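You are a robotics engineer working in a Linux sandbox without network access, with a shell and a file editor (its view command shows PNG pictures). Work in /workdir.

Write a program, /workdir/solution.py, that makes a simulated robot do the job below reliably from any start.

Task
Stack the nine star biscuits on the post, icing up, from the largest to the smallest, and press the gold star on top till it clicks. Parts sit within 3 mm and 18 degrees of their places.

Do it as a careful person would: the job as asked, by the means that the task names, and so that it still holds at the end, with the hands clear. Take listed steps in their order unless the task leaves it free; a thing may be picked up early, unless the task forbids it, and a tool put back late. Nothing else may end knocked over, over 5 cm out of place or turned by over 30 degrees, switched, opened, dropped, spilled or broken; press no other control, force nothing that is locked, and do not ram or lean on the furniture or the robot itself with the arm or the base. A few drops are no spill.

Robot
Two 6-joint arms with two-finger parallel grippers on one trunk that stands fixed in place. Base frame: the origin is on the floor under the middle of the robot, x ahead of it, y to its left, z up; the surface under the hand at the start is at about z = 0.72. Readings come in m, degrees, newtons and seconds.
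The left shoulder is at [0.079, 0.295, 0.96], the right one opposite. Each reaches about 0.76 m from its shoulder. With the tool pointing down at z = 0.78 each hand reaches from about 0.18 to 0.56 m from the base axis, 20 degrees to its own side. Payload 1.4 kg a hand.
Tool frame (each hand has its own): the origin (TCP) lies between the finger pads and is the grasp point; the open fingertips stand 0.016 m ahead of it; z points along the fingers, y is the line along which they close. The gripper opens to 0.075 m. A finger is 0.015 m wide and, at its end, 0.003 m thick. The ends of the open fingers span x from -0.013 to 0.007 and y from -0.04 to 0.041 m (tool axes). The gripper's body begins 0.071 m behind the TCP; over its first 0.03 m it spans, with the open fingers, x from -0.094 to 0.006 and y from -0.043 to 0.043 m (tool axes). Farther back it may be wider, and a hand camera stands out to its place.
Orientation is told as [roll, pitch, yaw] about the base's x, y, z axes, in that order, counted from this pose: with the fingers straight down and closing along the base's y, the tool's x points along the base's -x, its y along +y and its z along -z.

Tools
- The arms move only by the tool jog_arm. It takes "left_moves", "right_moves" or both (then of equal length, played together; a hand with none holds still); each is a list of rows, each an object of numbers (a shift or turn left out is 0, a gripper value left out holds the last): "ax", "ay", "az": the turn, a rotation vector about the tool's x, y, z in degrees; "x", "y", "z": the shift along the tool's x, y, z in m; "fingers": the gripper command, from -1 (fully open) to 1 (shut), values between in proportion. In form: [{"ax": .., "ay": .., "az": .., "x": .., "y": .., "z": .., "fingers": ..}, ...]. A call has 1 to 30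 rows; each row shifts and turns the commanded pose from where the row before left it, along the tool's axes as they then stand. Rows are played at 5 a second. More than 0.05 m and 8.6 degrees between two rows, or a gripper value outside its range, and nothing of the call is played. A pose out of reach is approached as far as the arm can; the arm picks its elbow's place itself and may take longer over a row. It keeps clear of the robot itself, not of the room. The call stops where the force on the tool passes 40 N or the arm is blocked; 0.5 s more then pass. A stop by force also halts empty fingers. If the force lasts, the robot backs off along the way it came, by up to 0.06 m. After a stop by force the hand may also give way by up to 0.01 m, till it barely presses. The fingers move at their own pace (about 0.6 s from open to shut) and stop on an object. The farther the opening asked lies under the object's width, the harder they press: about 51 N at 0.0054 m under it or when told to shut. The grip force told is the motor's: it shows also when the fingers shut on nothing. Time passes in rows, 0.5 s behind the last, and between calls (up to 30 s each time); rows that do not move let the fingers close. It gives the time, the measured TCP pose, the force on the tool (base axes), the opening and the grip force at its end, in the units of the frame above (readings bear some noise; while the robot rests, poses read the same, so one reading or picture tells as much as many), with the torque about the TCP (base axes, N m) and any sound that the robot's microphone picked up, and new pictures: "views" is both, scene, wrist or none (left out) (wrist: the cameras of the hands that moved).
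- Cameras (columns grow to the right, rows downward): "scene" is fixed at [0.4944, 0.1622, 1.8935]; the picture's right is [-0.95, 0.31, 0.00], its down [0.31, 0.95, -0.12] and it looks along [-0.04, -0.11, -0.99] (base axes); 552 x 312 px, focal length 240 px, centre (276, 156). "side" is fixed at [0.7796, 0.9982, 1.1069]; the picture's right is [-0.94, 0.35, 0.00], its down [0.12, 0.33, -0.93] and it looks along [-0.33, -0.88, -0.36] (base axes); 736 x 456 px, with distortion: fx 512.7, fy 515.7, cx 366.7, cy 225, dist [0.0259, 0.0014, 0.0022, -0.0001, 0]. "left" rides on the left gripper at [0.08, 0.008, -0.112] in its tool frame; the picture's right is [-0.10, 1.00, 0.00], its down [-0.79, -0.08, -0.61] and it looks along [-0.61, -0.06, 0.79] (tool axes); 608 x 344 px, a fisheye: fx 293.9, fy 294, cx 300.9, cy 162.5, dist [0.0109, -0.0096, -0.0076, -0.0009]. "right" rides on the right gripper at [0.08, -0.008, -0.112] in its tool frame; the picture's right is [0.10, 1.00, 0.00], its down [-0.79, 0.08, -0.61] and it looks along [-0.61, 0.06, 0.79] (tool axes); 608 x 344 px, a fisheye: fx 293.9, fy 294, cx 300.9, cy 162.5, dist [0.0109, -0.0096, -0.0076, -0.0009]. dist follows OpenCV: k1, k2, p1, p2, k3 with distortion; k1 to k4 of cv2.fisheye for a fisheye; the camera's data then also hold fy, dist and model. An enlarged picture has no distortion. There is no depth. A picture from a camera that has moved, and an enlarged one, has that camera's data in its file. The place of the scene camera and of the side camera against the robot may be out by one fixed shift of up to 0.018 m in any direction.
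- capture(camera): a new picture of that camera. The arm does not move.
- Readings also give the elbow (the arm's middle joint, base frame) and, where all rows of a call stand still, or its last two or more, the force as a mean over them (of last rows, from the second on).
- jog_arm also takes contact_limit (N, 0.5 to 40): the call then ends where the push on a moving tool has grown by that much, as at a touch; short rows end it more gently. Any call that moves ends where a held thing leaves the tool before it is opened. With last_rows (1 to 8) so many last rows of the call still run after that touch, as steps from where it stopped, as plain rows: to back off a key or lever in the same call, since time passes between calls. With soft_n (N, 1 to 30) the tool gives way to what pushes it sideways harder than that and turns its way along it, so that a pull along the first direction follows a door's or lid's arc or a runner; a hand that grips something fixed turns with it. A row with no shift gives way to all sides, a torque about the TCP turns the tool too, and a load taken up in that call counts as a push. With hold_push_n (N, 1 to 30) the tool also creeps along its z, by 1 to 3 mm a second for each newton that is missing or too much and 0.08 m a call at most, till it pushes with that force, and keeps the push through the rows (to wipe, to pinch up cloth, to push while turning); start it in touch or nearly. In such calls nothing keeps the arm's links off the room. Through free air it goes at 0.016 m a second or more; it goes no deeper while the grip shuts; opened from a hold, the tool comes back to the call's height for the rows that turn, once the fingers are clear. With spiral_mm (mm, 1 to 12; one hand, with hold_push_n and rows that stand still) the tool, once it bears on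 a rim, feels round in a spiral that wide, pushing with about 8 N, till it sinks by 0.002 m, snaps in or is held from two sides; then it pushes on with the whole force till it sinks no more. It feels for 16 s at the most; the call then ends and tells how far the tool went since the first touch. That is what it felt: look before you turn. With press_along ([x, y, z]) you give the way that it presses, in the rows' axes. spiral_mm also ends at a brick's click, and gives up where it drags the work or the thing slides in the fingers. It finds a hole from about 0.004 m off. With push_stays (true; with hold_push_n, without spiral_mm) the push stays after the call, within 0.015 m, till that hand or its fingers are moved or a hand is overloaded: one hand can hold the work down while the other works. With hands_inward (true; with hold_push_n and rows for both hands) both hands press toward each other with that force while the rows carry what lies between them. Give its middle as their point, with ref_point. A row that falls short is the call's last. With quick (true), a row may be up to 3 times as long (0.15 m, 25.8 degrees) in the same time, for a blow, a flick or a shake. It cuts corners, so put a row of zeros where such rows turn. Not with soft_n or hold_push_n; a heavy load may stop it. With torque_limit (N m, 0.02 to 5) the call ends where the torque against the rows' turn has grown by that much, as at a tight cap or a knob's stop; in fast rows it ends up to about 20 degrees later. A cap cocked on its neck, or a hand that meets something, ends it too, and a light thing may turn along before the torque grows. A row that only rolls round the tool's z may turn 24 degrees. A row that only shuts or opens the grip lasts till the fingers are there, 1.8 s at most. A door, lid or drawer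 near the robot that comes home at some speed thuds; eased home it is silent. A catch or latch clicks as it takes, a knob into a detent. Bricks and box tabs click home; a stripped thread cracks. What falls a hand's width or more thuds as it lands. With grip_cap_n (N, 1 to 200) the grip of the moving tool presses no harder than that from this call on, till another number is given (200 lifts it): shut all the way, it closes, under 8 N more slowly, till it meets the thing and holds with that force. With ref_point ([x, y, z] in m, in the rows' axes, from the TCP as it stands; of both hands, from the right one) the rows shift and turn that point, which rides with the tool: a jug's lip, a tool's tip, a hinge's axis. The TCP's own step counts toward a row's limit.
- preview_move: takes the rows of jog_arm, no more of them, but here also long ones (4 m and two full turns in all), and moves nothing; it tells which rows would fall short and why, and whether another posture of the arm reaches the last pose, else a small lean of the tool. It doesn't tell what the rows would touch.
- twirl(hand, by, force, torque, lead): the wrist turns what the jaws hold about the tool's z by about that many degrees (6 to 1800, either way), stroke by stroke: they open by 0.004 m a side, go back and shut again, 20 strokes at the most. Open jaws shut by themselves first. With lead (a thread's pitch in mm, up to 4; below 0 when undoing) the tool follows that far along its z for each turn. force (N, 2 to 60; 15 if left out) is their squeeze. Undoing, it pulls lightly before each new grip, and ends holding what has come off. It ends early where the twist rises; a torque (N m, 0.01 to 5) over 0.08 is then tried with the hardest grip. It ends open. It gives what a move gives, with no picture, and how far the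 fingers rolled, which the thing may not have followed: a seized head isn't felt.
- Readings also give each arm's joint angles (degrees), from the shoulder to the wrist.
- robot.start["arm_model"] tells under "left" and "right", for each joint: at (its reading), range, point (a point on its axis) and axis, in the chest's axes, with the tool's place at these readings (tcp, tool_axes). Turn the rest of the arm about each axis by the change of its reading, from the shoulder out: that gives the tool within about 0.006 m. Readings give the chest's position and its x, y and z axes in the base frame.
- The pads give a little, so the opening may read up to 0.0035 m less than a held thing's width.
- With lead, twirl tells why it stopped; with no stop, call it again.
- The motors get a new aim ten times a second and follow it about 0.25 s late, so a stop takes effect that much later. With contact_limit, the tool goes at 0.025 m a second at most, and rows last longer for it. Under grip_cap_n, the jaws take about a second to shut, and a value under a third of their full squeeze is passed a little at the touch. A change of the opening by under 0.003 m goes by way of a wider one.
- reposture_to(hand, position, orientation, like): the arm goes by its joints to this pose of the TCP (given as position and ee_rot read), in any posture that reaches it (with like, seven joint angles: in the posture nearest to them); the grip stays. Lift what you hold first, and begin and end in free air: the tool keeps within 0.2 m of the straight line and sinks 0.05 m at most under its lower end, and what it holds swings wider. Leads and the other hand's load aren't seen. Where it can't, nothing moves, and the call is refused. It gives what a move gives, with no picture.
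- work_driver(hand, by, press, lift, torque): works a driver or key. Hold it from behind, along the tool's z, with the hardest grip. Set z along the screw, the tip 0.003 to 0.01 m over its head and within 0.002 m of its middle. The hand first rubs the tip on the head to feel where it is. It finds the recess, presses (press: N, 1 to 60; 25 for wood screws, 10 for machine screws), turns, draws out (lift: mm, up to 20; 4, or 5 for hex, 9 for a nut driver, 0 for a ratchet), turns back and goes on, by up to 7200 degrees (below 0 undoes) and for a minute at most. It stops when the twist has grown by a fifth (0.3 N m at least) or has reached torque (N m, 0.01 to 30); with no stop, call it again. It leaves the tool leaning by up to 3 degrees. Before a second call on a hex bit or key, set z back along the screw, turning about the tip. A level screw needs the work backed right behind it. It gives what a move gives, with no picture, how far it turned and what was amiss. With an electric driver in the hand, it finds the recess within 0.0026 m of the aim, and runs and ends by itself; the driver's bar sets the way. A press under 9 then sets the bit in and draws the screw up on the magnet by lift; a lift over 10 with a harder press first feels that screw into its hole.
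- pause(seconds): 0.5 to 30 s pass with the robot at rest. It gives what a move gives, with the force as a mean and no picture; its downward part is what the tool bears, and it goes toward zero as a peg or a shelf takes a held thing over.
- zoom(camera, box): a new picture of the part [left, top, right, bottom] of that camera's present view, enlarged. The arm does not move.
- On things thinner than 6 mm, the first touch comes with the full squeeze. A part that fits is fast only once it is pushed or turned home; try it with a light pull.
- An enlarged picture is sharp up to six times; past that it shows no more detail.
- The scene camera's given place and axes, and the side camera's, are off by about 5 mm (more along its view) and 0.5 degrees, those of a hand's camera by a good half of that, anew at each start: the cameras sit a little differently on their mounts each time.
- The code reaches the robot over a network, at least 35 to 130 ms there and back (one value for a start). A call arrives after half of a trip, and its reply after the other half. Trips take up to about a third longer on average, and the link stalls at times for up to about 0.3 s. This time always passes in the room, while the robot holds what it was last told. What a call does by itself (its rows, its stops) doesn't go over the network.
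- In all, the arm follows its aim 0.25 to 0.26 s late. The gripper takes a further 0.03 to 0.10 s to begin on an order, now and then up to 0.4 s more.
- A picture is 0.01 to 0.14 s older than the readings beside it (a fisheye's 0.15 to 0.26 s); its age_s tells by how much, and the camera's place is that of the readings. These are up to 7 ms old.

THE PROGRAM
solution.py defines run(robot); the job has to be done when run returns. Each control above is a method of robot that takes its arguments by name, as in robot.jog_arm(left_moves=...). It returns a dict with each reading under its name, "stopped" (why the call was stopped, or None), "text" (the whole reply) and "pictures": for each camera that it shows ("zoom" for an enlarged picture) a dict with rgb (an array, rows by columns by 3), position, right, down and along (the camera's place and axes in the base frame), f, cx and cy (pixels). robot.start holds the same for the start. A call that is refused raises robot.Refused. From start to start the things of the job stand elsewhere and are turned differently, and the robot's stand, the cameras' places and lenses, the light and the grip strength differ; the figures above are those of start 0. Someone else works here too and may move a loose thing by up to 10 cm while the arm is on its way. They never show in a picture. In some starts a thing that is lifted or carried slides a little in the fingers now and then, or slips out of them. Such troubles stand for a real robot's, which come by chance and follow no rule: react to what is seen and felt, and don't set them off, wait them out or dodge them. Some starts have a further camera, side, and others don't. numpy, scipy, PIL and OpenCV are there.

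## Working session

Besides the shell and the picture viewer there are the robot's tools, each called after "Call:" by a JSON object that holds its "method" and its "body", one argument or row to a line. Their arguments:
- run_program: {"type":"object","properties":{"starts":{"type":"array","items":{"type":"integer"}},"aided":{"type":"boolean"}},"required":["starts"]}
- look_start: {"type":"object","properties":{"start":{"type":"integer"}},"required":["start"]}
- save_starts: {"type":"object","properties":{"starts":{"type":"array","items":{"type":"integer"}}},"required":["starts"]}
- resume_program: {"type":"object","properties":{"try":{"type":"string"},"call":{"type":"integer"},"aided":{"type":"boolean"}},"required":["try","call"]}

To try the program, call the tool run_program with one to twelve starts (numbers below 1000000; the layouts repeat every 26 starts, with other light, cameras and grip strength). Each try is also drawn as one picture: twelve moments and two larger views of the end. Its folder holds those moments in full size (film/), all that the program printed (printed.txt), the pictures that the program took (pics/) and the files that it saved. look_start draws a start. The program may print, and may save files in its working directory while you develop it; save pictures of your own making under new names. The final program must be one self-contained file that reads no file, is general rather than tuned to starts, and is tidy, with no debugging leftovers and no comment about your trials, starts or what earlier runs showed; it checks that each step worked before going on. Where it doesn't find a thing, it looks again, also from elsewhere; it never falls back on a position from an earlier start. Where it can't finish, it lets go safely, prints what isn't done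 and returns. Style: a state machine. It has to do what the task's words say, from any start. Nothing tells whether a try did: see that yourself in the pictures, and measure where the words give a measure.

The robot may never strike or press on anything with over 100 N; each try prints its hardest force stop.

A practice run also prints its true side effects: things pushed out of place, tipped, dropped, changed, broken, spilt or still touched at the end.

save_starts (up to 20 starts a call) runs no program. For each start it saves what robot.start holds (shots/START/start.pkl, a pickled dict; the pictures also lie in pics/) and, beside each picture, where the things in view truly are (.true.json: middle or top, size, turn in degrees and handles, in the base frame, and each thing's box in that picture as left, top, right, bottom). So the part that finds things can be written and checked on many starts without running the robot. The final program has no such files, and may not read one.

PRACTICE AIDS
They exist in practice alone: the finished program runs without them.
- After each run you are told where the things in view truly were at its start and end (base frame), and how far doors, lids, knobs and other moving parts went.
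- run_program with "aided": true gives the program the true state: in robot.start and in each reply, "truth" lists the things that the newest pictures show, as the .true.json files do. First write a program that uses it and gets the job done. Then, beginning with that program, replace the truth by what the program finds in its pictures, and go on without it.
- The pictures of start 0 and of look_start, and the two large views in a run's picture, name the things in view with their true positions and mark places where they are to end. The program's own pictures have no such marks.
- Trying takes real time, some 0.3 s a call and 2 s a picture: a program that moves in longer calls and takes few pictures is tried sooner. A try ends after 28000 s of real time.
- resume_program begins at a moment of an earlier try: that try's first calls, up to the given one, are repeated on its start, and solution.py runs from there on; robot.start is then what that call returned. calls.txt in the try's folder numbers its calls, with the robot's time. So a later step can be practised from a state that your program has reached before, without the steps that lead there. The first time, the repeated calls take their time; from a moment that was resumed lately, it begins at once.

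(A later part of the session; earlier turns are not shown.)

```bash
cd /workdir; cat src/c_vision.py src/d_arm.py
```

```text
# ---------------------------------------------------------------- pictures

class View:
    """A picture with its camera; `pose` has the axes right, down and along."""

    def __init__(self, picture, pose=None):
        self.rgb = picture["rgb"]
        self.pose = pose or Pose(picture["position"], Rotation.from_matrix(
            np.column_stack([picture[axis] for axis in ("right", "down", "along")])).as_matrix())
        self.f, self.centre = picture["f"], np.array([picture["cx"], picture["cy"]])
        self.fisheye = picture["dist"] if picture.get("model") == "fisheye" else None
        self.size = np.array(self.rgb.shape[1::-1])
        self._colours = None

    def project(self, points):
        local = (np.atleast_2d(points) - self.pose.p) @ self.pose.rot
        if self.fisheye is None:
            return local[:, :2] / np.maximum(local[:, 2:], 1e-3) * self.f + self.centre
        off = np.maximum(np.hypot(local[:, 0], local[:, 1]), 1e-9)
        angle = np.arctan2(off, local[:, 2])
        bent = angle * np.polyval([*self.fisheye[::-1], 1.0], np.minimum(angle, 1.2) ** 2)
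        return local[:, :2] * (bent / off)[:, None] * self.f + self.centre

    def rays(self, pixels):
        """Directions through pixels of a picture without distortion."""
        pixels = np.atleast_2d(pixels)
        return np.c_[(pixels - self.centre) / self.f, np.ones(len(pixels))] @ self.pose.rot.T

    def on_level(self, pixels, z):
        rays = self.rays(pixels)
        return self.pose.p + rays * ((z - self.pose.p[2]) / np.minimum(rays[:, 2:], -1e-3))

    def box(self, middle, halves):
        """The box within the picture that is nearest to the one asked for."""
        halves = np.minimum(halves, self.size / 2).astype(int)
        middle = np.clip(np.round(middle), halves, self.size - halves).astype(int)
        return np.r_[middle - halves, middle + halves].tolist()

    def contains(self, pixels, margin=0):
        return np.all((pixels >= margin) & (pixels <= self.size - margin), axis=-1)

    @property
    def colours(self):
        if self._colours is None:
            self._colours = Colours(self.rgb)
        return self._colours


class Colours:
    """Maps of a picture that are above zero where a material shows, whatever the light's tint."""

    def __init__(self, rgb):
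        self.smooth = cv2.GaussianBlur(rgb.astype(np.float32), (0, 0), 0.8)
        logs = np.log(self.smooth + 8)
        red, blue = logs[..., 0] - logs[..., 1], logs[..., 2] - logs[..., 1]
        self.light = self.smooth.mean(axis=2)
        grey = (np.abs(red - 0.05) < 0.2) & (np.abs(blue + 0.05) < 0.22) & (self.light > 50)
        if grey.mean() > 0.03:
            red, blue = red - np.median(red[grey]), blue - np.median(blue[grey])
        self.red_ratio, self.blue_ratio = red, blue
        self.green = -0.22 - red
        self.red = np.minimum(red + blue - 0.1, red - 0.12)
        self.baked = np.minimum(np.minimum(red - blue - 0.3, 0.25 * red - blue - 0.2), np.minimum(2 * red, -2 * blue - 0.2))
        self.gold = np.minimum(red - blue - 0.35, 3 * red)
        self.tinted = -0.2 - blue


def sample(image, pixels):
    """Bilinear values of an image at an array (rows, columns, 2) of pixel places."""
    pixels = (pixels - 0.5).astype(np.float32)
    return cv2.remap(image, pixels[..., 0], pixels[..., 1], cv2.INTER_LINEAR, borderMode=cv2.BORDER_REPLICATE)


def blobs(mask, least):
    """The pixel places of each connected patch of at least so many pixels."""
    labels, _ = ndimage.label(mask)
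    for number, box in enumerate(ndimage.find_objects(labels), 1):
        rows, columns = np.nonzero(labels[box] == number)
        if len(rows) >= least:
            yield np.c_[columns + box[1].start, rows + box[0].start] + 0.5


# ---------------------------------------------------------------- fitting models to pictures

def hulls_of(view, pose, pieces):
    """Each convex piece's outline in the picture: its corners and their pixels."""
    outlines = []
    for corners in pieces:
        pixels = view.project(pose(corners))
        order = cv2.convexHull(pixels.astype(np.float32), returnPoints=False)[:, 0]
        outlines.append((corners[order], pixels[order]))
    return outlines


def normals_of(steps):
    return np.c_[steps[:, 1], -steps[:, 0]] / np.maximum(np.hypot(steps[:, 0], steps[:, 1]), 1e-9)[:, None]


def covered(pixels, hulls, margin):
    """Which pixels lie in one of the convex outlines, each grown by a margin."""
    inside = np.zeros(len(pixels), bool)
    for _, corners in hulls:
        normals = normals_of(np.roll(corners, -1, axis=0) - corners)
        inside |= (pixels @ normals.T - (corners * normals).sum(axis=1)).max(axis=1) < margin
    return inside


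def silhouette(pieces, count=400):
    """The outline of a body made of convex pieces, as `fit` takes it."""
    def outline(view, pose):
        hulls = hulls_of(view, pose, pieces)
        steps = [np.roll(pixels, -1, axis=0) - pixels for _, pixels in hulls]
        pitch = max(2.0, sum(np.hypot(*step.T).sum() for step in steps) / count / 1.5)
        points, normals = [], []
        for index, ((corners, _), step) in enumerate(zip(hulls, steps)):
            run = np.r_[0, np.cumsum(np.hypot(*step.T))]
            places = np.arange(pitch / 2, run[-1], pitch)
            edge = np.searchsorted(run, places) - 1
            part = ((places - run[edge]) / (run[edge + 1] - run[edge]))[:, None]
            on_edge = corners[edge] * (1 - part) + np.roll(corners, -1, axis=0)[edge] * part
            normal = normals_of(step[edge])
            free = ~covered(view.project(pose(on_edge)) + 2 * normal, hulls[:index] + hulls[index + 1:], 0.5)
            points.append(on_edge[free])
            normals.append(normal[free])
        return np.vstack(points), np.vstack(normals)
    return outline


def flat_outline(edges, per_edge=20):
    """The outline of straight edges (start, end) of a face that lies to their left, seen from above."""
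    part = np.linspace(0, 1, per_edge)[None, :, None]
    starts, ends = np.array(edges)[:, :1], np.array(edges)[:, 1:]
    points = (starts * (1 - part) + ends * part).reshape(-1, 3)
    ahead = points + np.repeat(ends[:, 0] - starts[:, 0], per_edge, axis=0) * 0.01

    def outline(view, pose):
        return points, normals_of(view.project(pose(points)) - view.project(pose(ahead)))
    return outline


def edge_offsets(field, pixels, normals, reach):
    """How far out along each normal the nearest fall of the field through zero lies (nan: none)."""
    places = np.arange(-reach - 4, reach + 4.1, 0.5)
    values = sample(field, pixels[:, None] + places[None, :, None] * normals[:, None])
    falls = (values[:, :-1] > 0) & (values[:, 1:] <= 0) & (np.abs(places[:-1]) <= reach)
    nearest = np.where(falls, np.abs(places[:-1] + 0.25), np.inf).argmin(axis=1)
    rows = np.arange(len(pixels))
    high, low = values[rows, nearest], values[rows, nearest + 1]
    offsets = places[nearest] + 0.5 * high / np.maximum(high - low, 1e-6)
    return np.where(falls[rows, nearest], offsets, np.nan)


def sharpened(view, pixels, normals, offsets):
    """Moves the offsets to where the colour is half way between the two sides."""
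    places = np.arange(-2.5, 2.6, 0.5)
    known = np.nan_to_num(offsets)
    colours = sample(view.colours.smooth, pixels[:, None] + (known[:, None] + places)[..., None] * normals[:, None])
    change = colours[:, -1] - colours[:, 0]
    slope = np.maximum((np.diff(colours, axis=1) * change[:, None]).sum(axis=2), 0) ** 2
    return offsets + slope @ (places[:-1] + 0.25) / np.maximum(slope.sum(axis=1), 1e-9)


class Fit:
    """A fitted pose; for each part, the count of outline points that met an edge and their share of those in view."""

    def __init__(self, pose, points=(0,), shares=(0.0,)):
        self.pose, self.points, self.shares = pose, points, shares

    def holds(self, share, points):
        return self.shares[0] >= share and self.points[0] >= points


def fit(view, parts, guess, sway, reaches, hidden=(), prior=None):
    """Fits a model's outlines to the edges in a picture.

    parts: (outline, field, slack); an outline may show wider or narrower by about slack pixels.
    sway: how far the pose may lie from the prior (the guess if none is given): three lengths,
    then three angles. reaches: how many pixels to search in each round. hidden: convex outlines
    of what stands in front.
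    """
    pose, prior, widening = guess, prior or guess, np.zeros(len(parts))
    stiffness = 1 / np.r_[sway[:3], np.radians(sway[3:]), [slack for *_, slack in parts]] ** 2
    for reach in reaches:
        points, normals, targets, owners = [], [], [], []
        for index, (outline, field, _) in enumerate(parts):
            corners, normal = outline(view, pose)
            pixels = view.project(pose(corners)) + widening[index] * normal
            seen = view.contains(pixels, 4) & ~covered(pixels, hidden, 4)
            if seen.any():
                corners, normal, pixels = corners[seen], normal[seen], pixels[seen]
                offsets = sharpened(view, pixels, normal, edge_offsets(field, pixels, normal, reach))
                points.append(corners)
                normals.append(normal)
                targets.append((pixels * normal).sum(axis=1) + offsets)
                owners.append(np.eye(len(parts))[np.full(len(corners), index)])
        if sum(np.isfinite(target).sum() for target in targets) < 12:
            return Fit(pose)
        in_view = np.vstack(owners).sum(axis=0)
        found = np.isfinite(np.concatenate(targets))
        points, normals, targets, owners = (np.concatenate(rows)[found] for rows in (points, normals, targets, owners))
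        for width in np.maximum(0.5, reach * np.array([0.6, 0.35, 0.2, 0.12])):
            placed = pose(points)
            pixels = view.project(placed)
            errors = targets - owners @ widening - (pixels * normals).sum(axis=1)
            slopes = np.column_stack([((view.project(placed + 1e-5 * axis) - pixels) * normals).sum(axis=1) / 1e-5
                                      for axis in np.eye(3)])
            slopes = np.c_[slopes, np.cross(placed - pose.p, slopes), owners]
            weights = 1 / (1 + (errors / width) ** 2) ** 2 / max(width, 1.0) ** 2
            strayed = np.r_[pose.p - prior.p, np.radians(turn_of(pose.rot @ prior.rot.T)), widening]
            step = np.linalg.solve(slopes.T @ (slopes * weights[:, None]) + np.diag(stiffness),
                                   slopes.T @ (errors * weights) - stiffness * strayed)
            pose, widening = Pose(pose.p + step[:3], spin(np.degrees(step[3:6])) @ pose.rot), widening + step[6:]
    met = owners[np.abs(errors) < 1.2].sum(axis=0)
    return Fit(pose, met, met / np.maximum(in_view, 1))


def scan(view, field, polygon, guess, reach, turns, hidden=()):
    """Slides and turns a level polygon about a guess; gives the pose where it covers the field best."""
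    pitch = 0.001
    half = int(np.linalg.norm(polygon, axis=1).max() / pitch) + 5
    span = int(reach / pitch)
    x, y = np.meshgrid(*[np.arange(-half - span, half + span + 1) * pitch] * 2)
    pixels = view.project(guess.p + np.c_[x.ravel(), y.ravel(), np.zeros(x.size)])
    known = (view.contains(pixels) & ~covered(pixels, hidden, 0)).reshape(x.shape)
    level = (np.sign(sample(field, pixels.reshape(*x.shape, 2))) * known).astype(np.float32)
    trials = []
    for turn in turns:
        inside = np.zeros((2 * half + 1,) * 2, np.float32)
        corners = Pose.flat((0, 0, 0), guess.yaw + turn)(polygon)[:, :2] / pitch + half
        cv2.fillPoly(inside, [np.round(corners * 16).astype(np.int32)], 1.0, shift=4)
        pattern = 2 * inside - cv2.dilate(inside, cv2.getStructuringElement(cv2.MORPH_ELLIPSE, (9, 9)))
        _, score, _, place = cv2.minMaxLoc(cv2.matchTemplate(level, pattern, cv2.TM_CCORR))
        trials.append((score, turn, place))
    _, turn, place = max(trials)
    return Pose.flat(guess.p + np.r_[np.array(place) - span, 0] * pitch, guess.yaw + turn)

# ---------------------------------------------------------------- the arms

FULL_OPENING = 0.075
FINGERTIP = np.array([0.0068, 0.0, 0.016])
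FINGERTIP_SPREAD = 0.0034
TRAVEL_HEIGHT = 0.925


class Trouble(Exception):
    """A step did not work."""


def hand_pose(fingertips, azimuth, lean):
    """The tool's pose with its fingertips at a place, leaning forward from straight down."""
    rot = spin(UP * azimuth) @ spin((0, -lean, 0)) @ TOOL_DOWN
    return Pose(fingertips - rot @ FINGERTIP, rot)


def finger_shape(opening):
    """The two fingers as convex pieces in the tool's frame."""
    blade = np.array([(0.007, 0, 0.016), (-0.004, 0, 0.016), (0.007, 0.003, 0.016), (-0.004, 0.003, 0.016),
                      (0.007, 0, -0.045), (-0.06, 0, -0.04), (0.007, 0.022, -0.045), (-0.06, 0.022, -0.04)])
    return [(blade + (0, opening / 2, 0)) * (1, sign, 1) for sign in (1, -1)]


class Chain:
    """An arm's joints, from the robot's own model of it."""

    def __init__(self, start, side):
        model = start["arm_model"][side]
        chest = Pose(start["chest position"], np.array(start["chest axes"]).T)
        self.used = [i for i, axis in enumerate(model["axis"]) if np.any(axis)]
        self.zero = np.array(model["at"])[self.used]
        self.low, self.high = np.array(model["range"])[self.used].T
        self.points = chest(np.array(model["point"])[self.used])
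        axes = np.array(model["axis"])[self.used] @ chest.rot.T
        self.axes = axes / np.linalg.norm(axes, axis=1)[:, None]
        self.tool = chest @ Pose(model["tcp"], Rotation.from_matrix(np.array(model["tool_axes"]).T).as_matrix())
        self.shoulder = self.points[0]
        upper, fore = self.points[2] - self.points[1], self.points[3] - self.points[2]
        self.straight = self.zero[2] - np.degrees(np.arctan2(np.cross(upper, fore) @ self.axes[2], upper @ fore))

    def forward(self, joints):
        """The tool's pose, and each joint's point and axis."""
        rot, shift, points, axes = np.eye(3), np.zeros(3), [], []
        for point, axis, angle in zip(self.points, self.axes, joints - self.zero):
            points.append(rot @ point + shift)
            axes.append(rot @ axis)
            rot = rot @ spin(axis * angle)
            shift = points[-1] - rot @ point
        return Pose(shift, rot) @ self.tool, np.array(points), np.array(axes)

    def solve(self, pose, joints=None):
        """The joint angles that give a pose with the elbow up, or None."""
        if joints is None:
            joints = np.array([0.0, 30.0, 90.0, 20.0, 90.0, 0.0])
            swing = azimuth_of(pose.p - self.shoulder) - azimuth_of(self.points[3] - self.shoulder)
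            joints[0] = self.zero[0] + wrap(swing) * self.axes[0, 2]
        low = np.maximum(self.low + 2, [-180, -180, self.straight + 6, -180, 15, -180])
        high = np.minimum(self.high - 2, [180, 180, 180, 180, 165, 180])
        for _ in range(25):
            now, points, axes = self.forward(joints)
            error = np.r_[pose.p - now.p, 0.2 * cv2.Rodrigues(pose.rot @ now.rot.T)[0][:, 0]]
            if np.abs(error).max() < 1e-4:
                return joints
            slopes = np.vstack([np.cross(axes, now.p - points).T, 0.2 * axes.T])
            step = np.degrees(np.linalg.solve(slopes.T @ slopes + 1e-5 * np.eye(6), slopes.T @ error))
            joints = np.clip(joints + step * min(1.0, 30 / np.abs(step).max()), low, high)
        return None

    def strain(self, joints):
        """A cost that grows as joints near their ends and the elbow straightens."""
        room = np.minimum(joints - self.low, self.high - joints)
        return float((np.maximum(0, 1 - room / 20) ** 2).sum() + max(0, (self.straight + 45 - joints[2]) / 25) ** 2
                     + ((joints[4] - 90) / 60) ** 2)


class Arm:
    """One arm. `pose` is the tool's pose as read, turned by the error that its camera last showed."""

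    def __init__(self, robot, side):
        self.robot, self.side = robot, side
        self.sign = 1 if side == "left" else -1
        self.chain = Chain(robot.start, side)
        self.skew = np.eye(3)
        self.heard, self.parked = "", False
        self.note(robot.start)
        self.aim = self.reading
        self.lens = robot.start["pictures"][side]
        self.mount = self.reading.inverse() @ View(self.lens).pose

    def note(self, reply):
        def value(name):
            return np.array(reply[f"{self.side}_{name}"], float)
        self.reading = Pose(value("position"), Rotation.from_euler("xyz", value("ee_rot"), degrees=True).as_matrix() @ TOOL_DOWN)
        self.joints = value("joint angles")[self.chain.used]
        self.force = value("mean force" if f"{self.side}_mean force" in reply else "wrist_force")
        self.opening = float(value("opening"))
        self.heard += str(reply.get("heard") or "")

    @property
    def pose(self):
        return Pose(self.reading.p, self.skew @ self.reading.rot)

    def as_read(self, pose):
        return Pose(pose.p, self.skew.T @ pose.rot)

    def solve(self, pose, joints=None):
        return self.chain.solve(self.as_read(pose), joints)

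    def play(self, rows, **options):
        """Plays rows; tells why they stopped, if they did."""
        self.parked = False
        for first in range(0, len(rows), 30):
            reply = self.robot.jog_arm(**{f"{self.side}_moves": rows[first:first + 30]}, **options)
            self.note(reply)
            if reply["stopped"]:
                self.aim = self.reading
                return reply["stopped"]
        return None

    def follow(self, aims, rest=1, **options):
        """Leads the commanded pose through poses that are given as they would be read."""
        rows = []
        for aim in aims:
            start = self.aim
            count = int(max(length(aim.p - start.p) / 0.049, start.angle_to(aim) / 8.4)) + 1
            for index in range(1, count + 1):
                between = start.toward(aim, index / count)
                step = self.aim.inverse() @ between
                rows.append(dict(zip(("x", "y", "z", "ax", "ay", "az"), map(float, (*step.p, *turn_of(step.rot))))))
                self.aim = between
        return self.play(rows + [{} for _ in range(rest)], **options)

    def line(self, start, end, speed):
        """The rows' poses from one pose to another, swinging about the shoulder."""
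        swings = [azimuth_of(pose.p - self.chain.shoulder) for pose in (start, end)]
        first, last = (Pose.flat(self.chain.shoulder, swing).inverse() @ pose for swing, pose in zip(swings, (start, end)))
        swing = wrap(swings[1] - swings[0])
        way = np.hypot(length(last.p - first.p), np.radians(swing) * max(first.p[0], last.p[0]))
        count = int(max(way / speed, (first.angle_to(last) + abs(swing) / 2) / 40) * 5) + 1
        return [Pose.flat(self.chain.shoulder, swings[0] + swing * part) @ first.toward(last, part)
                for part in np.arange(1, count + 1) / count]

    def with_lag(self, pose):
        """The command that would bring the tool to a pose if the arm lagged as it does now."""
        lag = self.aim.rot @ self.reading.rot.T
        return Pose(pose.p + self.aim.p - self.reading.p, lag @ self.as_read(pose).rot)

    def slide(self, goal, speed=0.1, rest=1, **options):
        """Goes straight to a pose near by; tells why it stopped, if it did."""
        return self.follow(self.line(self.aim, self.with_lag(goal), speed), rest, **options)

    def raised(self, pose):
        """A pose lifted to the travelling height, and drawn in or pushed out as far as the reach demands."""
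        outward = heading(azimuth_of(pose.p - self.chain.shoulder))
        for shift in (0.0, -0.02, -0.04, 0.02, -0.06, 0.04, -0.09):
            high = pose.shifted(UP * max(0.0, TRAVEL_HEIGHT - pose.p[2]) + shift * outward)
            joints = self.solve(high)
            if joints is not None and joints[2] > self.chain.straight + 20:
                return high
        return pose.shifted(UP * max(0.0, TRAVEL_HEIGHT - pose.p[2]))

    def travel(self, goal, speed=0.22):
        """Goes to a pose above everything on the table, or straight if it is close."""
        if self.solve(goal) is None:
            raise Trouble(f"the {self.side} arm cannot reach there")
        close = length((goal.p - self.pose.p)[:2]) < 0.04 and self.pose.angle_to(goal) < 20
        sag = UP * np.clip(self.aim.p[2] - self.reading.p[2], 0.003, 0.012)
        aims = [self.aim]
        for corner in [goal] if close else [self.raised(self.pose), self.raised(goal), goal]:
            corner = self.as_read(corner).shifted(sag)
            if length(corner.p - aims[-1].p) > 0.002 or corner.angle_to(aims[-1]) > 1:
                aims += self.line(aims[-1], corner, speed / 2 if close else speed)
        stopped = self.follow(aims[1:], 2)
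        if stopped or length(self.pose.p - goal.p) > 0.04:
            self.aim = self.reading
            raise Trouble(f"the {self.side} arm did not get there: {stopped}")

    def reach(self, goal, speed, within, tries):
        """Slides to a pose and closes the gap that friction leaves, without bearing on anything hard; gives the gap."""
        stopped, start = self.slide(goal, speed), self.aim.p
        for _ in range(tries):
            aim = self.with_lag(goal)
            there = length(goal.p - self.reading.p) < within and self.pose.angle_to(goal) < 1.0
            if stopped or there or length(aim.p - start) > 0.025:
                break
            stopped = self.follow([aim])
        return length(goal.p - self.reading.p)

    def set_opening(self, opening, **options):
        fingers = float(np.clip(1 - 2 * opening / FULL_OPENING, -1, 1))
        return self.play([{"fingers": fingers}, {}], **options)

    def park(self):
        """Goes out of the other arm's way and out of the overhead camera's view of the table."""
        if not self.parked:
            self.travel(hand_pose(np.array([0.10, 0.55 * self.sign, 0.97]), 80 * self.sign, 20))
            self.parked = True

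    def look(self, point, radius):
        """An enlarged picture of a ball round a point, from the hand's camera."""
        camera = self.pose @ self.mount
        wide = View(self.lens, camera)
        half = np.clip(wide.f * np.arctan(radius / length(point - camera.p)), 45, wide.size.min() / 2)
        box = wide.box(wide.project(point)[0], half)
        return View(self.robot.zoom(camera=self.side, box=box)["pictures"]["zoom"], camera)

    def fingers_in(self, view):
        return hulls_of(view, self.pose, finger_shape(self.opening))

    def level_by(self, seen):
        """Takes a thing that is known to stand level as the measure of the tool's turn; gives its pose anew."""
        in_tool = self.pose.inverse() @ seen
        self.skew = levelling(seen.rot[:, 2]) @ self.skew
        return self.pose @ in_tool

    def calibrate(self):
        """Finds where the camera truly sits on the hand, from the fingertips in its picture."""
        view = self.look(self.pose(FINGERTIP), 0.06)
        light = view.colours.light
        rays = []
        for sign in (1, -1):
            expected = view.project(self.pose(FINGERTIP + (0, sign * (self.opening + FINGERTIP_SPREAD) / 2, 0)))[0]
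            left, top = np.maximum(np.round(expected - 50).astype(int), 0)
            patch = light[top:top + 130, left:left + 100]
            dark, bright = np.percentile(patch[-25:], 5), np.median(patch[:15])
            finger = [blob for blob in blobs(patch < (dark + bright) / 2, 200) if blob[:, 1].max() > len(patch) - 1]
            if len(finger) != 1 or finger[0][:, 1].min() < 2 or bright < 1.8 * dark:
                return False
            highest = finger[0][:, 1].min()
            tip = finger[0][finger[0][:, 1] < highest + 3, 0].mean() + left, highest + top - 0.5
            rays.append(view.rays(tip)[0] @ self.pose.rot)
        rays = [ray / ray[2] for ray in rays]
        depth = (self.opening + FINGERTIP_SPREAD) / (rays[0][1] - rays[1][1])
        place = FINGERTIP - depth * (rays[0] + rays[1]) / 2
        if length(place - self.mount.p) > 0.015:
            return False
        self.mount = Pose(place, self.mount.rot)
        return True
```

```bash
cd /workdir; cat src/e_see.py src/f_table.py
```

```text
# ---------------------------------------------------------------- finding the parts

COARSE, FINE = (24, 16, 10, 6, 4, 3), (10, 6, 4, 3)
LOOSE = (0.02, 0.02, 0.02, 6, 6, 10)
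SIXTHS = range(-30, 30, 6)
WORK_AREA = np.array([(0.15, -0.67), (0.88, 0.67)])


def icing_part(view, rank, place=Pose()):
    return flat_outline([(place(start), place(end)) for start, end in icing_edges(rank)]), view.colours.green, 0.3


def best_of(fits):
    return max(fits, key=lambda result: result.shares[0] * min(result.points[0], 150))


def find_biscuit(view, rank, guess, reach, hidden):
    """The pose of the biscuit of a rank, icing up, within a reach of a guess; None if it isn't there."""
    parts = [icing_part(view, rank)]
    found = fit(view, parts, guess, LOOSE, COARSE, hidden)
    if not found.holds(0.88, 150) and reach:
        for rise in (0.0, -0.012, 0.012):
            start = scan(view, view.colours.green, icing_star(rank), guess.shifted(UP * rise), reach, SIXTHS, hidden)
            found = best_of([found, fit(view, parts, start, LOOSE, COARSE, hidden)])
    near = length(found.pose.p - guess.p) < 1.5 * reach + 0.015
    return found.pose if near and found.holds(0.7, 100) else None


def find_stand(view, count, guess, reach, hidden):
    """The stand's pose from the post and the top of so many biscuits, whose hole gives the yaw."""
    top = Pose(UP * stack_top(count)) if count == 0 else seat(count - 1)
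    post = (silhouette(post_shape(top.p[2]), 200), view.colours.baked, 2.0)
    if count == 0:
        main, polygon, turns = (silhouette(BASE_SHAPE), view.colours.red, 0.3), ring(BASE_RADIUS, 0.0, 48), [0]
    else:
        main, polygon, turns = icing_part(view, count - 1, top), icing_star(count - 1), SIXTHS

    def fit_from(start):
        sway = (*LOOSE[:5], 10 if count else 0.01)
        rough = fit(view, [main], start, sway, COARSE, hidden)
        return fit(view, [main, post], rough.pose, sway, (16, *FINE), hidden, start)

    found = fit_from(guess)
    if not found.holds(0.8, 150):
        for rise in (0.0, -0.012, 0.012):
            start = scan(view, main[1], polygon, (guess @ top).shifted(UP * rise), reach, turns, hidden)
            found = best_of([found, fit_from(start @ top.inverse())])
    return found.pose if found.holds(0.6, 100) and found.shares[1] > 0.4 else None


def find_pin(view, count, stand, hidden):
    """Corrects a good guess of the stand from the top of the post, which tells little of its distance."""
    top = Pose(UP * POST_TOP)
    pieces = [top.inverse()(piece) for piece in post_shape(max(stack_top(count) + 0.003, 0.09))]
    parts = [(silhouette(pieces, 300), view.colours.baked, 2.0)]
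    guess = stand @ top
    starts = [guess.shifted(aside * view.pose.rot[:, 0]) for aside in (0.0, -0.006, 0.006, -0.012, 0.012)]
    fits = [fit(view, parts, start, (0.001, 0.001, 0.001, 0.5, 0.5, 10), COARSE, hidden) for start in starts]
    found = max(fits, key=lambda result: result.points[0] * result.shares[0])
    return found.pose @ top.inverse() if found.holds(0.55, 50) else None


def post_aside(view, count, stand, hidden):
    """How far the post's shaft shows to the side of where it is expected, as a shift; None if it doesn't show."""
    parts = [(silhouette(post_shape(max(stack_top(count) + 0.003, 0.07)), 300), view.colours.baked, 2.0)]
    side = np.cross(UP, heading(azimuth_of(stand.p - view.pose.p)))
    fits = [fit(view, parts, stand.shifted(aside * side), (0.001, 0.001, 0.001, 0.05, 0.05, 10), COARSE, hidden)
            for aside in (0.0, -0.004, 0.004)]
    found = max(fits, key=lambda result: result.points[0])
    return side * (side @ (found.pose(UP * POST_TOP) - stand(UP * POST_TOP))) if found.holds(0.4, 20) else None


def post_yaw(view, stand, hidden):
    """The bare post's yaw, from its six-sided foot on the base."""
    foot = [np.vstack([ring(POST_RADIUS, BASE_TOP + z, 6) for z in (0.0, POST_SHOULDER - BASE_TOP)])]
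    parts = [(silhouette(foot, 1500), view.colours.baked, 0.3)]
    fits = [fit(view, parts, stand @ Pose.flat((0, 0, 0), turn), (0.001, 0.001, 0.001, 0.2, 0.2, 15), COARSE, hidden)
            for turn in range(0, 60, 15)]
    found = max(fits, key=lambda result: result.points[0])
    return found.pose.yaw if found.holds(0.5, 40) else None


def find_star(view, guess, reach, hidden, turns=(0,)):
    """The gold star's pose within a reach of a guess, turned by about one of the given angles."""
    parts = [(silhouette(STAR_SHAPE), view.colours.gold, 0.4)]
    middle = guess(UP * 0.022)
    shifts = [np.zeros(3)]
    if reach:
        patches = [view.on_level(pixels.mean(axis=0), middle[2])[0] - middle for pixels in blobs(view.colours.gold > 0.2, 300)]
        shifts += sorted((shift for shift in patches if length(shift) < 2 * reach), key=length)[:2]
    found = best_of(fit(view, parts, Pose(guess.p + shift, spin(UP * turn) @ guess.rot), (0.02, 0.02, 0.02, 3, 3, 20), COARSE, hidden)
                    for shift in shifts for turn in turns)
    return found.pose if found.holds(0.55, 60) else None


class Patch:
    """A patch of a picture taken as lying level at a height: its middle, its area and how much of a
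    six-pointed star it is."""

    def __init__(self, view, pixels, z):
        points = view.on_level(pixels, z)
        depths = (points - view.pose.p) @ view.pose.rot[:, 2]
        areas = depths ** 3 / (view.f ** 2 * abs(view.pose.p[2] - z))
        middle, self.area = np.average(points, axis=0, weights=areas), areas.sum()
        self.glow = float(np.percentile(view.colours.gold[tuple(pixels.astype(int).T[::-1])], 80))
        around = (points - middle)[:, :2] @ [1, 1j]
        sixfold = np.sum(areas * around ** 6 / (np.abs(around) ** 3 + 1e-12)) / np.sum(areas * np.abs(around) ** 3 + 1e-18)
        self.pose, self.starlike = Pose.flat(middle, np.degrees(np.angle(sixfold)) / 6), abs(sixfold)

    @property
    def rank(self):
        """The rank, as a fraction, of the biscuit whose icing is this large."""
        return (0.05735 - np.sqrt((self.area + 0.0004) / 1.61)) / 0.004155


def work_area_in(view):
    columns, rows = np.meshgrid(*(np.arange(size) + 0.5 for size in view.size))
    places = view.on_level(np.c_[columns.ravel(), rows.ravel()], TABLE + THICK)[:, :2]
    return np.all((places > WORK_AREA[0]) & (places < WORK_AREA[1]), axis=1).reshape(rows.shape)


def bases_in(view):
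    """The red patches on the table."""
    red = ndimage.binary_opening(work_area_in(view) & (view.colours.red > 0) & (view.colours.red_ratio > 0.5))
    return [Patch(view, pixels, TABLE + BASE_TOP) for pixels in blobs(red, 12)]


def spots_in(view):
    """The patches of a small picture that may be biscuits or the gold star, the strongest in colour first."""
    spots = [(-view.colours.tinted[tuple(pixels.astype(int).T[::-1])].max(), index, Patch(view, pixels, TABLE + THICK))
             for index, pixels in enumerate(blobs(work_area_in(view) & (view.colours.tinted > 0), 5))]
    return [patch for *_, patch in sorted(spots) if patch.area < 0.03]


def parts_in(view):
    """What lies wholly in a sharp picture: biscuits' icing, and gold or baked things without icing."""
    inside = work_area_in(view)
    green, red, gold = (inside & (field > 0) for field in (view.colours.green, view.colours.red, view.colours.gold))
    icings = [Patch(view, pixels, TABLE + THICK + 0.002) for pixels in blobs(green, 60) if view.contains(pixels, 2).all()]
    bare = [Patch(view, pixels, TABLE + THICK + 0.006) for pixels in blobs(ndimage.binary_closing(gold | green | red), 40)
            if view.contains(pixels, 2).all() and (green | red)[tuple(pixels.astype(int).T[::-1])].mean() < 0.1]
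    return [patch for patch in icings if -1.5 < patch.rank < COUNT + 1], bare


# ---------------------------------------------------------------- what lies on the table

def hand_spheres():
    """The hand behind its fingertips as balls (x, y, z, radius) in the tool's frame."""
    fingers = [(0, 0, 0.0, 0.008), (-0.006, 0, -0.016, 0.013), (-0.014, 0, -0.035, 0.021), (-0.04, 0, -0.04, 0.018)]
    body = [(x, y, z, 0.022) for x in (-0.016, -0.044, -0.072) for y in (-0.026, 0, 0.026) for z in (-0.072, -0.1, -0.13)]
    camera = [(0.08, y, -0.114, 0.012) for y in (-0.008, 0.008)] + [(x, 0, -0.116, 0.012) for x in (0.02, 0.04, 0.06)]
    return np.array(fingers + body + camera)


HAND = hand_spheres()


class Table:
    """What is known of the things on the table, in the terms of the arms' readings."""

    def __init__(self):
        self.stand, self.count = None, 0
        self.biscuits, self.bare = [], []
        self.overhead_error = np.zeros(3)

    def survey(self, robot):
        """Lists the things anew: the overhead camera's whole picture shows where to enlarge it."""
        wide = View(robot.capture(camera="scene")["pictures"]["scene"])
        wide.pose = wide.pose.shifted(-self.overhead_error)
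        self.biscuits, self.bare = [], []
        self.take_stand(wide)
        for spot in spots_in(wide)[:16]:
            known = any(apart(spot.pose, patch.pose) < 0.025 for patch in self.biscuits + self.bare)
            if not known and not self.on_stand(spot):
                box = wide.box(wide.project(spot.pose.p)[0], wide.size / 10)
                self.take_parts(View(robot.zoom(camera="scene", box=box)["pictures"]["zoom"], wide.pose))

    def take_stand(self, view):
        """Notes the stand if a picture shows its red base for the first time, or at another place."""
        bases = bases_in(view)
        largest = max(bases, key=lambda patch: patch.area, default=None)
        if self.stand is None and largest and largest.area > 0.003:
            self.stand = Pose(largest.pose.p * (1, 1, 0) + UP * TABLE)
        bases = [patch for patch in bases if self.stand and apart(patch.pose, self.stand) < 0.17]
        if sum(patch.area for patch in bases) > 0.0003:
            middle = np.average([patch.pose.p for patch in bases], axis=0, weights=[patch.area for patch in bases])
            if apart(Pose(middle), self.stand) > 0.03:
                self.stand = Pose(middle * (1, 1, 0) + UP * TABLE, self.stand.rot)

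    def take_parts(self, view):
        """Adds the loose parts in a picture; of two patches at one place the larger, which is less hidden, counts."""
        for listed, patches in zip((self.biscuits, self.bare), parts_in(view)):
            patches, listed[:] = sorted(listed + patches, key=lambda patch: -patch.area), []
            for patch in patches:
                if not self.on_stand(patch) and all(apart(patch.pose, other.pose) > 0.03 for other in listed):
                    listed.append(patch)

    def on_stand(self, patch):
        return self.stand is not None and apart(patch.pose, self.stand) < (BASE_RADIUS + 0.004 if self.count else 0.03)

    def correct(self, stand):
        """Takes a hand's first sight of the stand as the measure of the overhead camera's error."""
        error = (self.stand.p - stand.p) * (1, 1, 0)
        if length(error) < 0.04 and not self.overhead_error.any():
            self.overhead_error = error
            for patch in self.biscuits + self.bare:
                patch.pose = patch.pose.shifted(-error)

    def biscuit(self, rank):
        likely = [patch for patch in self.biscuits if abs(patch.rank - rank) < 0.9]
        return min(likely, key=lambda patch: abs(patch.rank - rank), default=None)

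    def star(self):
        likely = [patch for patch in self.bare if 0.00015 < patch.area < 0.0013 and patch.glow > 0.35]
        return max(likely, key=lambda patch: patch.glow, default=None)

    def clearance(self, arm, pose, joints, but=None):
        """The least gap between an arm and the table or the things on it, but for one of them."""
        things = [(self.stand.p, BASE_RADIUS, BASE_TOP), (self.stand.p, POST_RADIUS, POST_TOP)]
        things += [(self.stand.p, tip_radius(rank), stack_top(rank + 1)) for rank in range(self.count)]
        things += [(patch.pose.p, tip_radius(patch.rank), THICK + 0.004) for patch in self.biscuits if patch is not but]
        things += [(patch.pose.p, 0.025, STAR_HEIGHT + 0.004) for patch in [self.star()] if patch and patch is not but]
        links = arm.chain.forward(joints)[1][2:]
        along = np.vstack([np.linspace(start, end, 6) for start, end in zip(links, links[1:])])
        middles, radii = np.vstack([pose(HAND[:, :3]), along]), np.r_[HAND[:, 3], np.full(len(along), 0.04)]
        gaps = [np.maximum(np.hypot(*(middles - place)[:, :2].T) - radius, middles[:, 2] - TABLE - top) - radii
                for place, radius, top in things]
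        return min(np.min(gaps), (middles[:, 2] - TABLE - radii).min())

    def cost(self, arm, poses, but=None):
        """How ill an arm goes through some poses; infinite if it can't."""
        total, joints = 0.0, None
        for pose in poses:
            joints = arm.solve(pose, joints)
            gap = -1 if joints is None else self.clearance(arm, pose, joints, but)
            if gap < 0.004:
                return np.inf
            total += arm.chain.strain(joints) + 3 * max(0.0, 1 - gap / 0.02) ** 2
        return total / len(poses)
```

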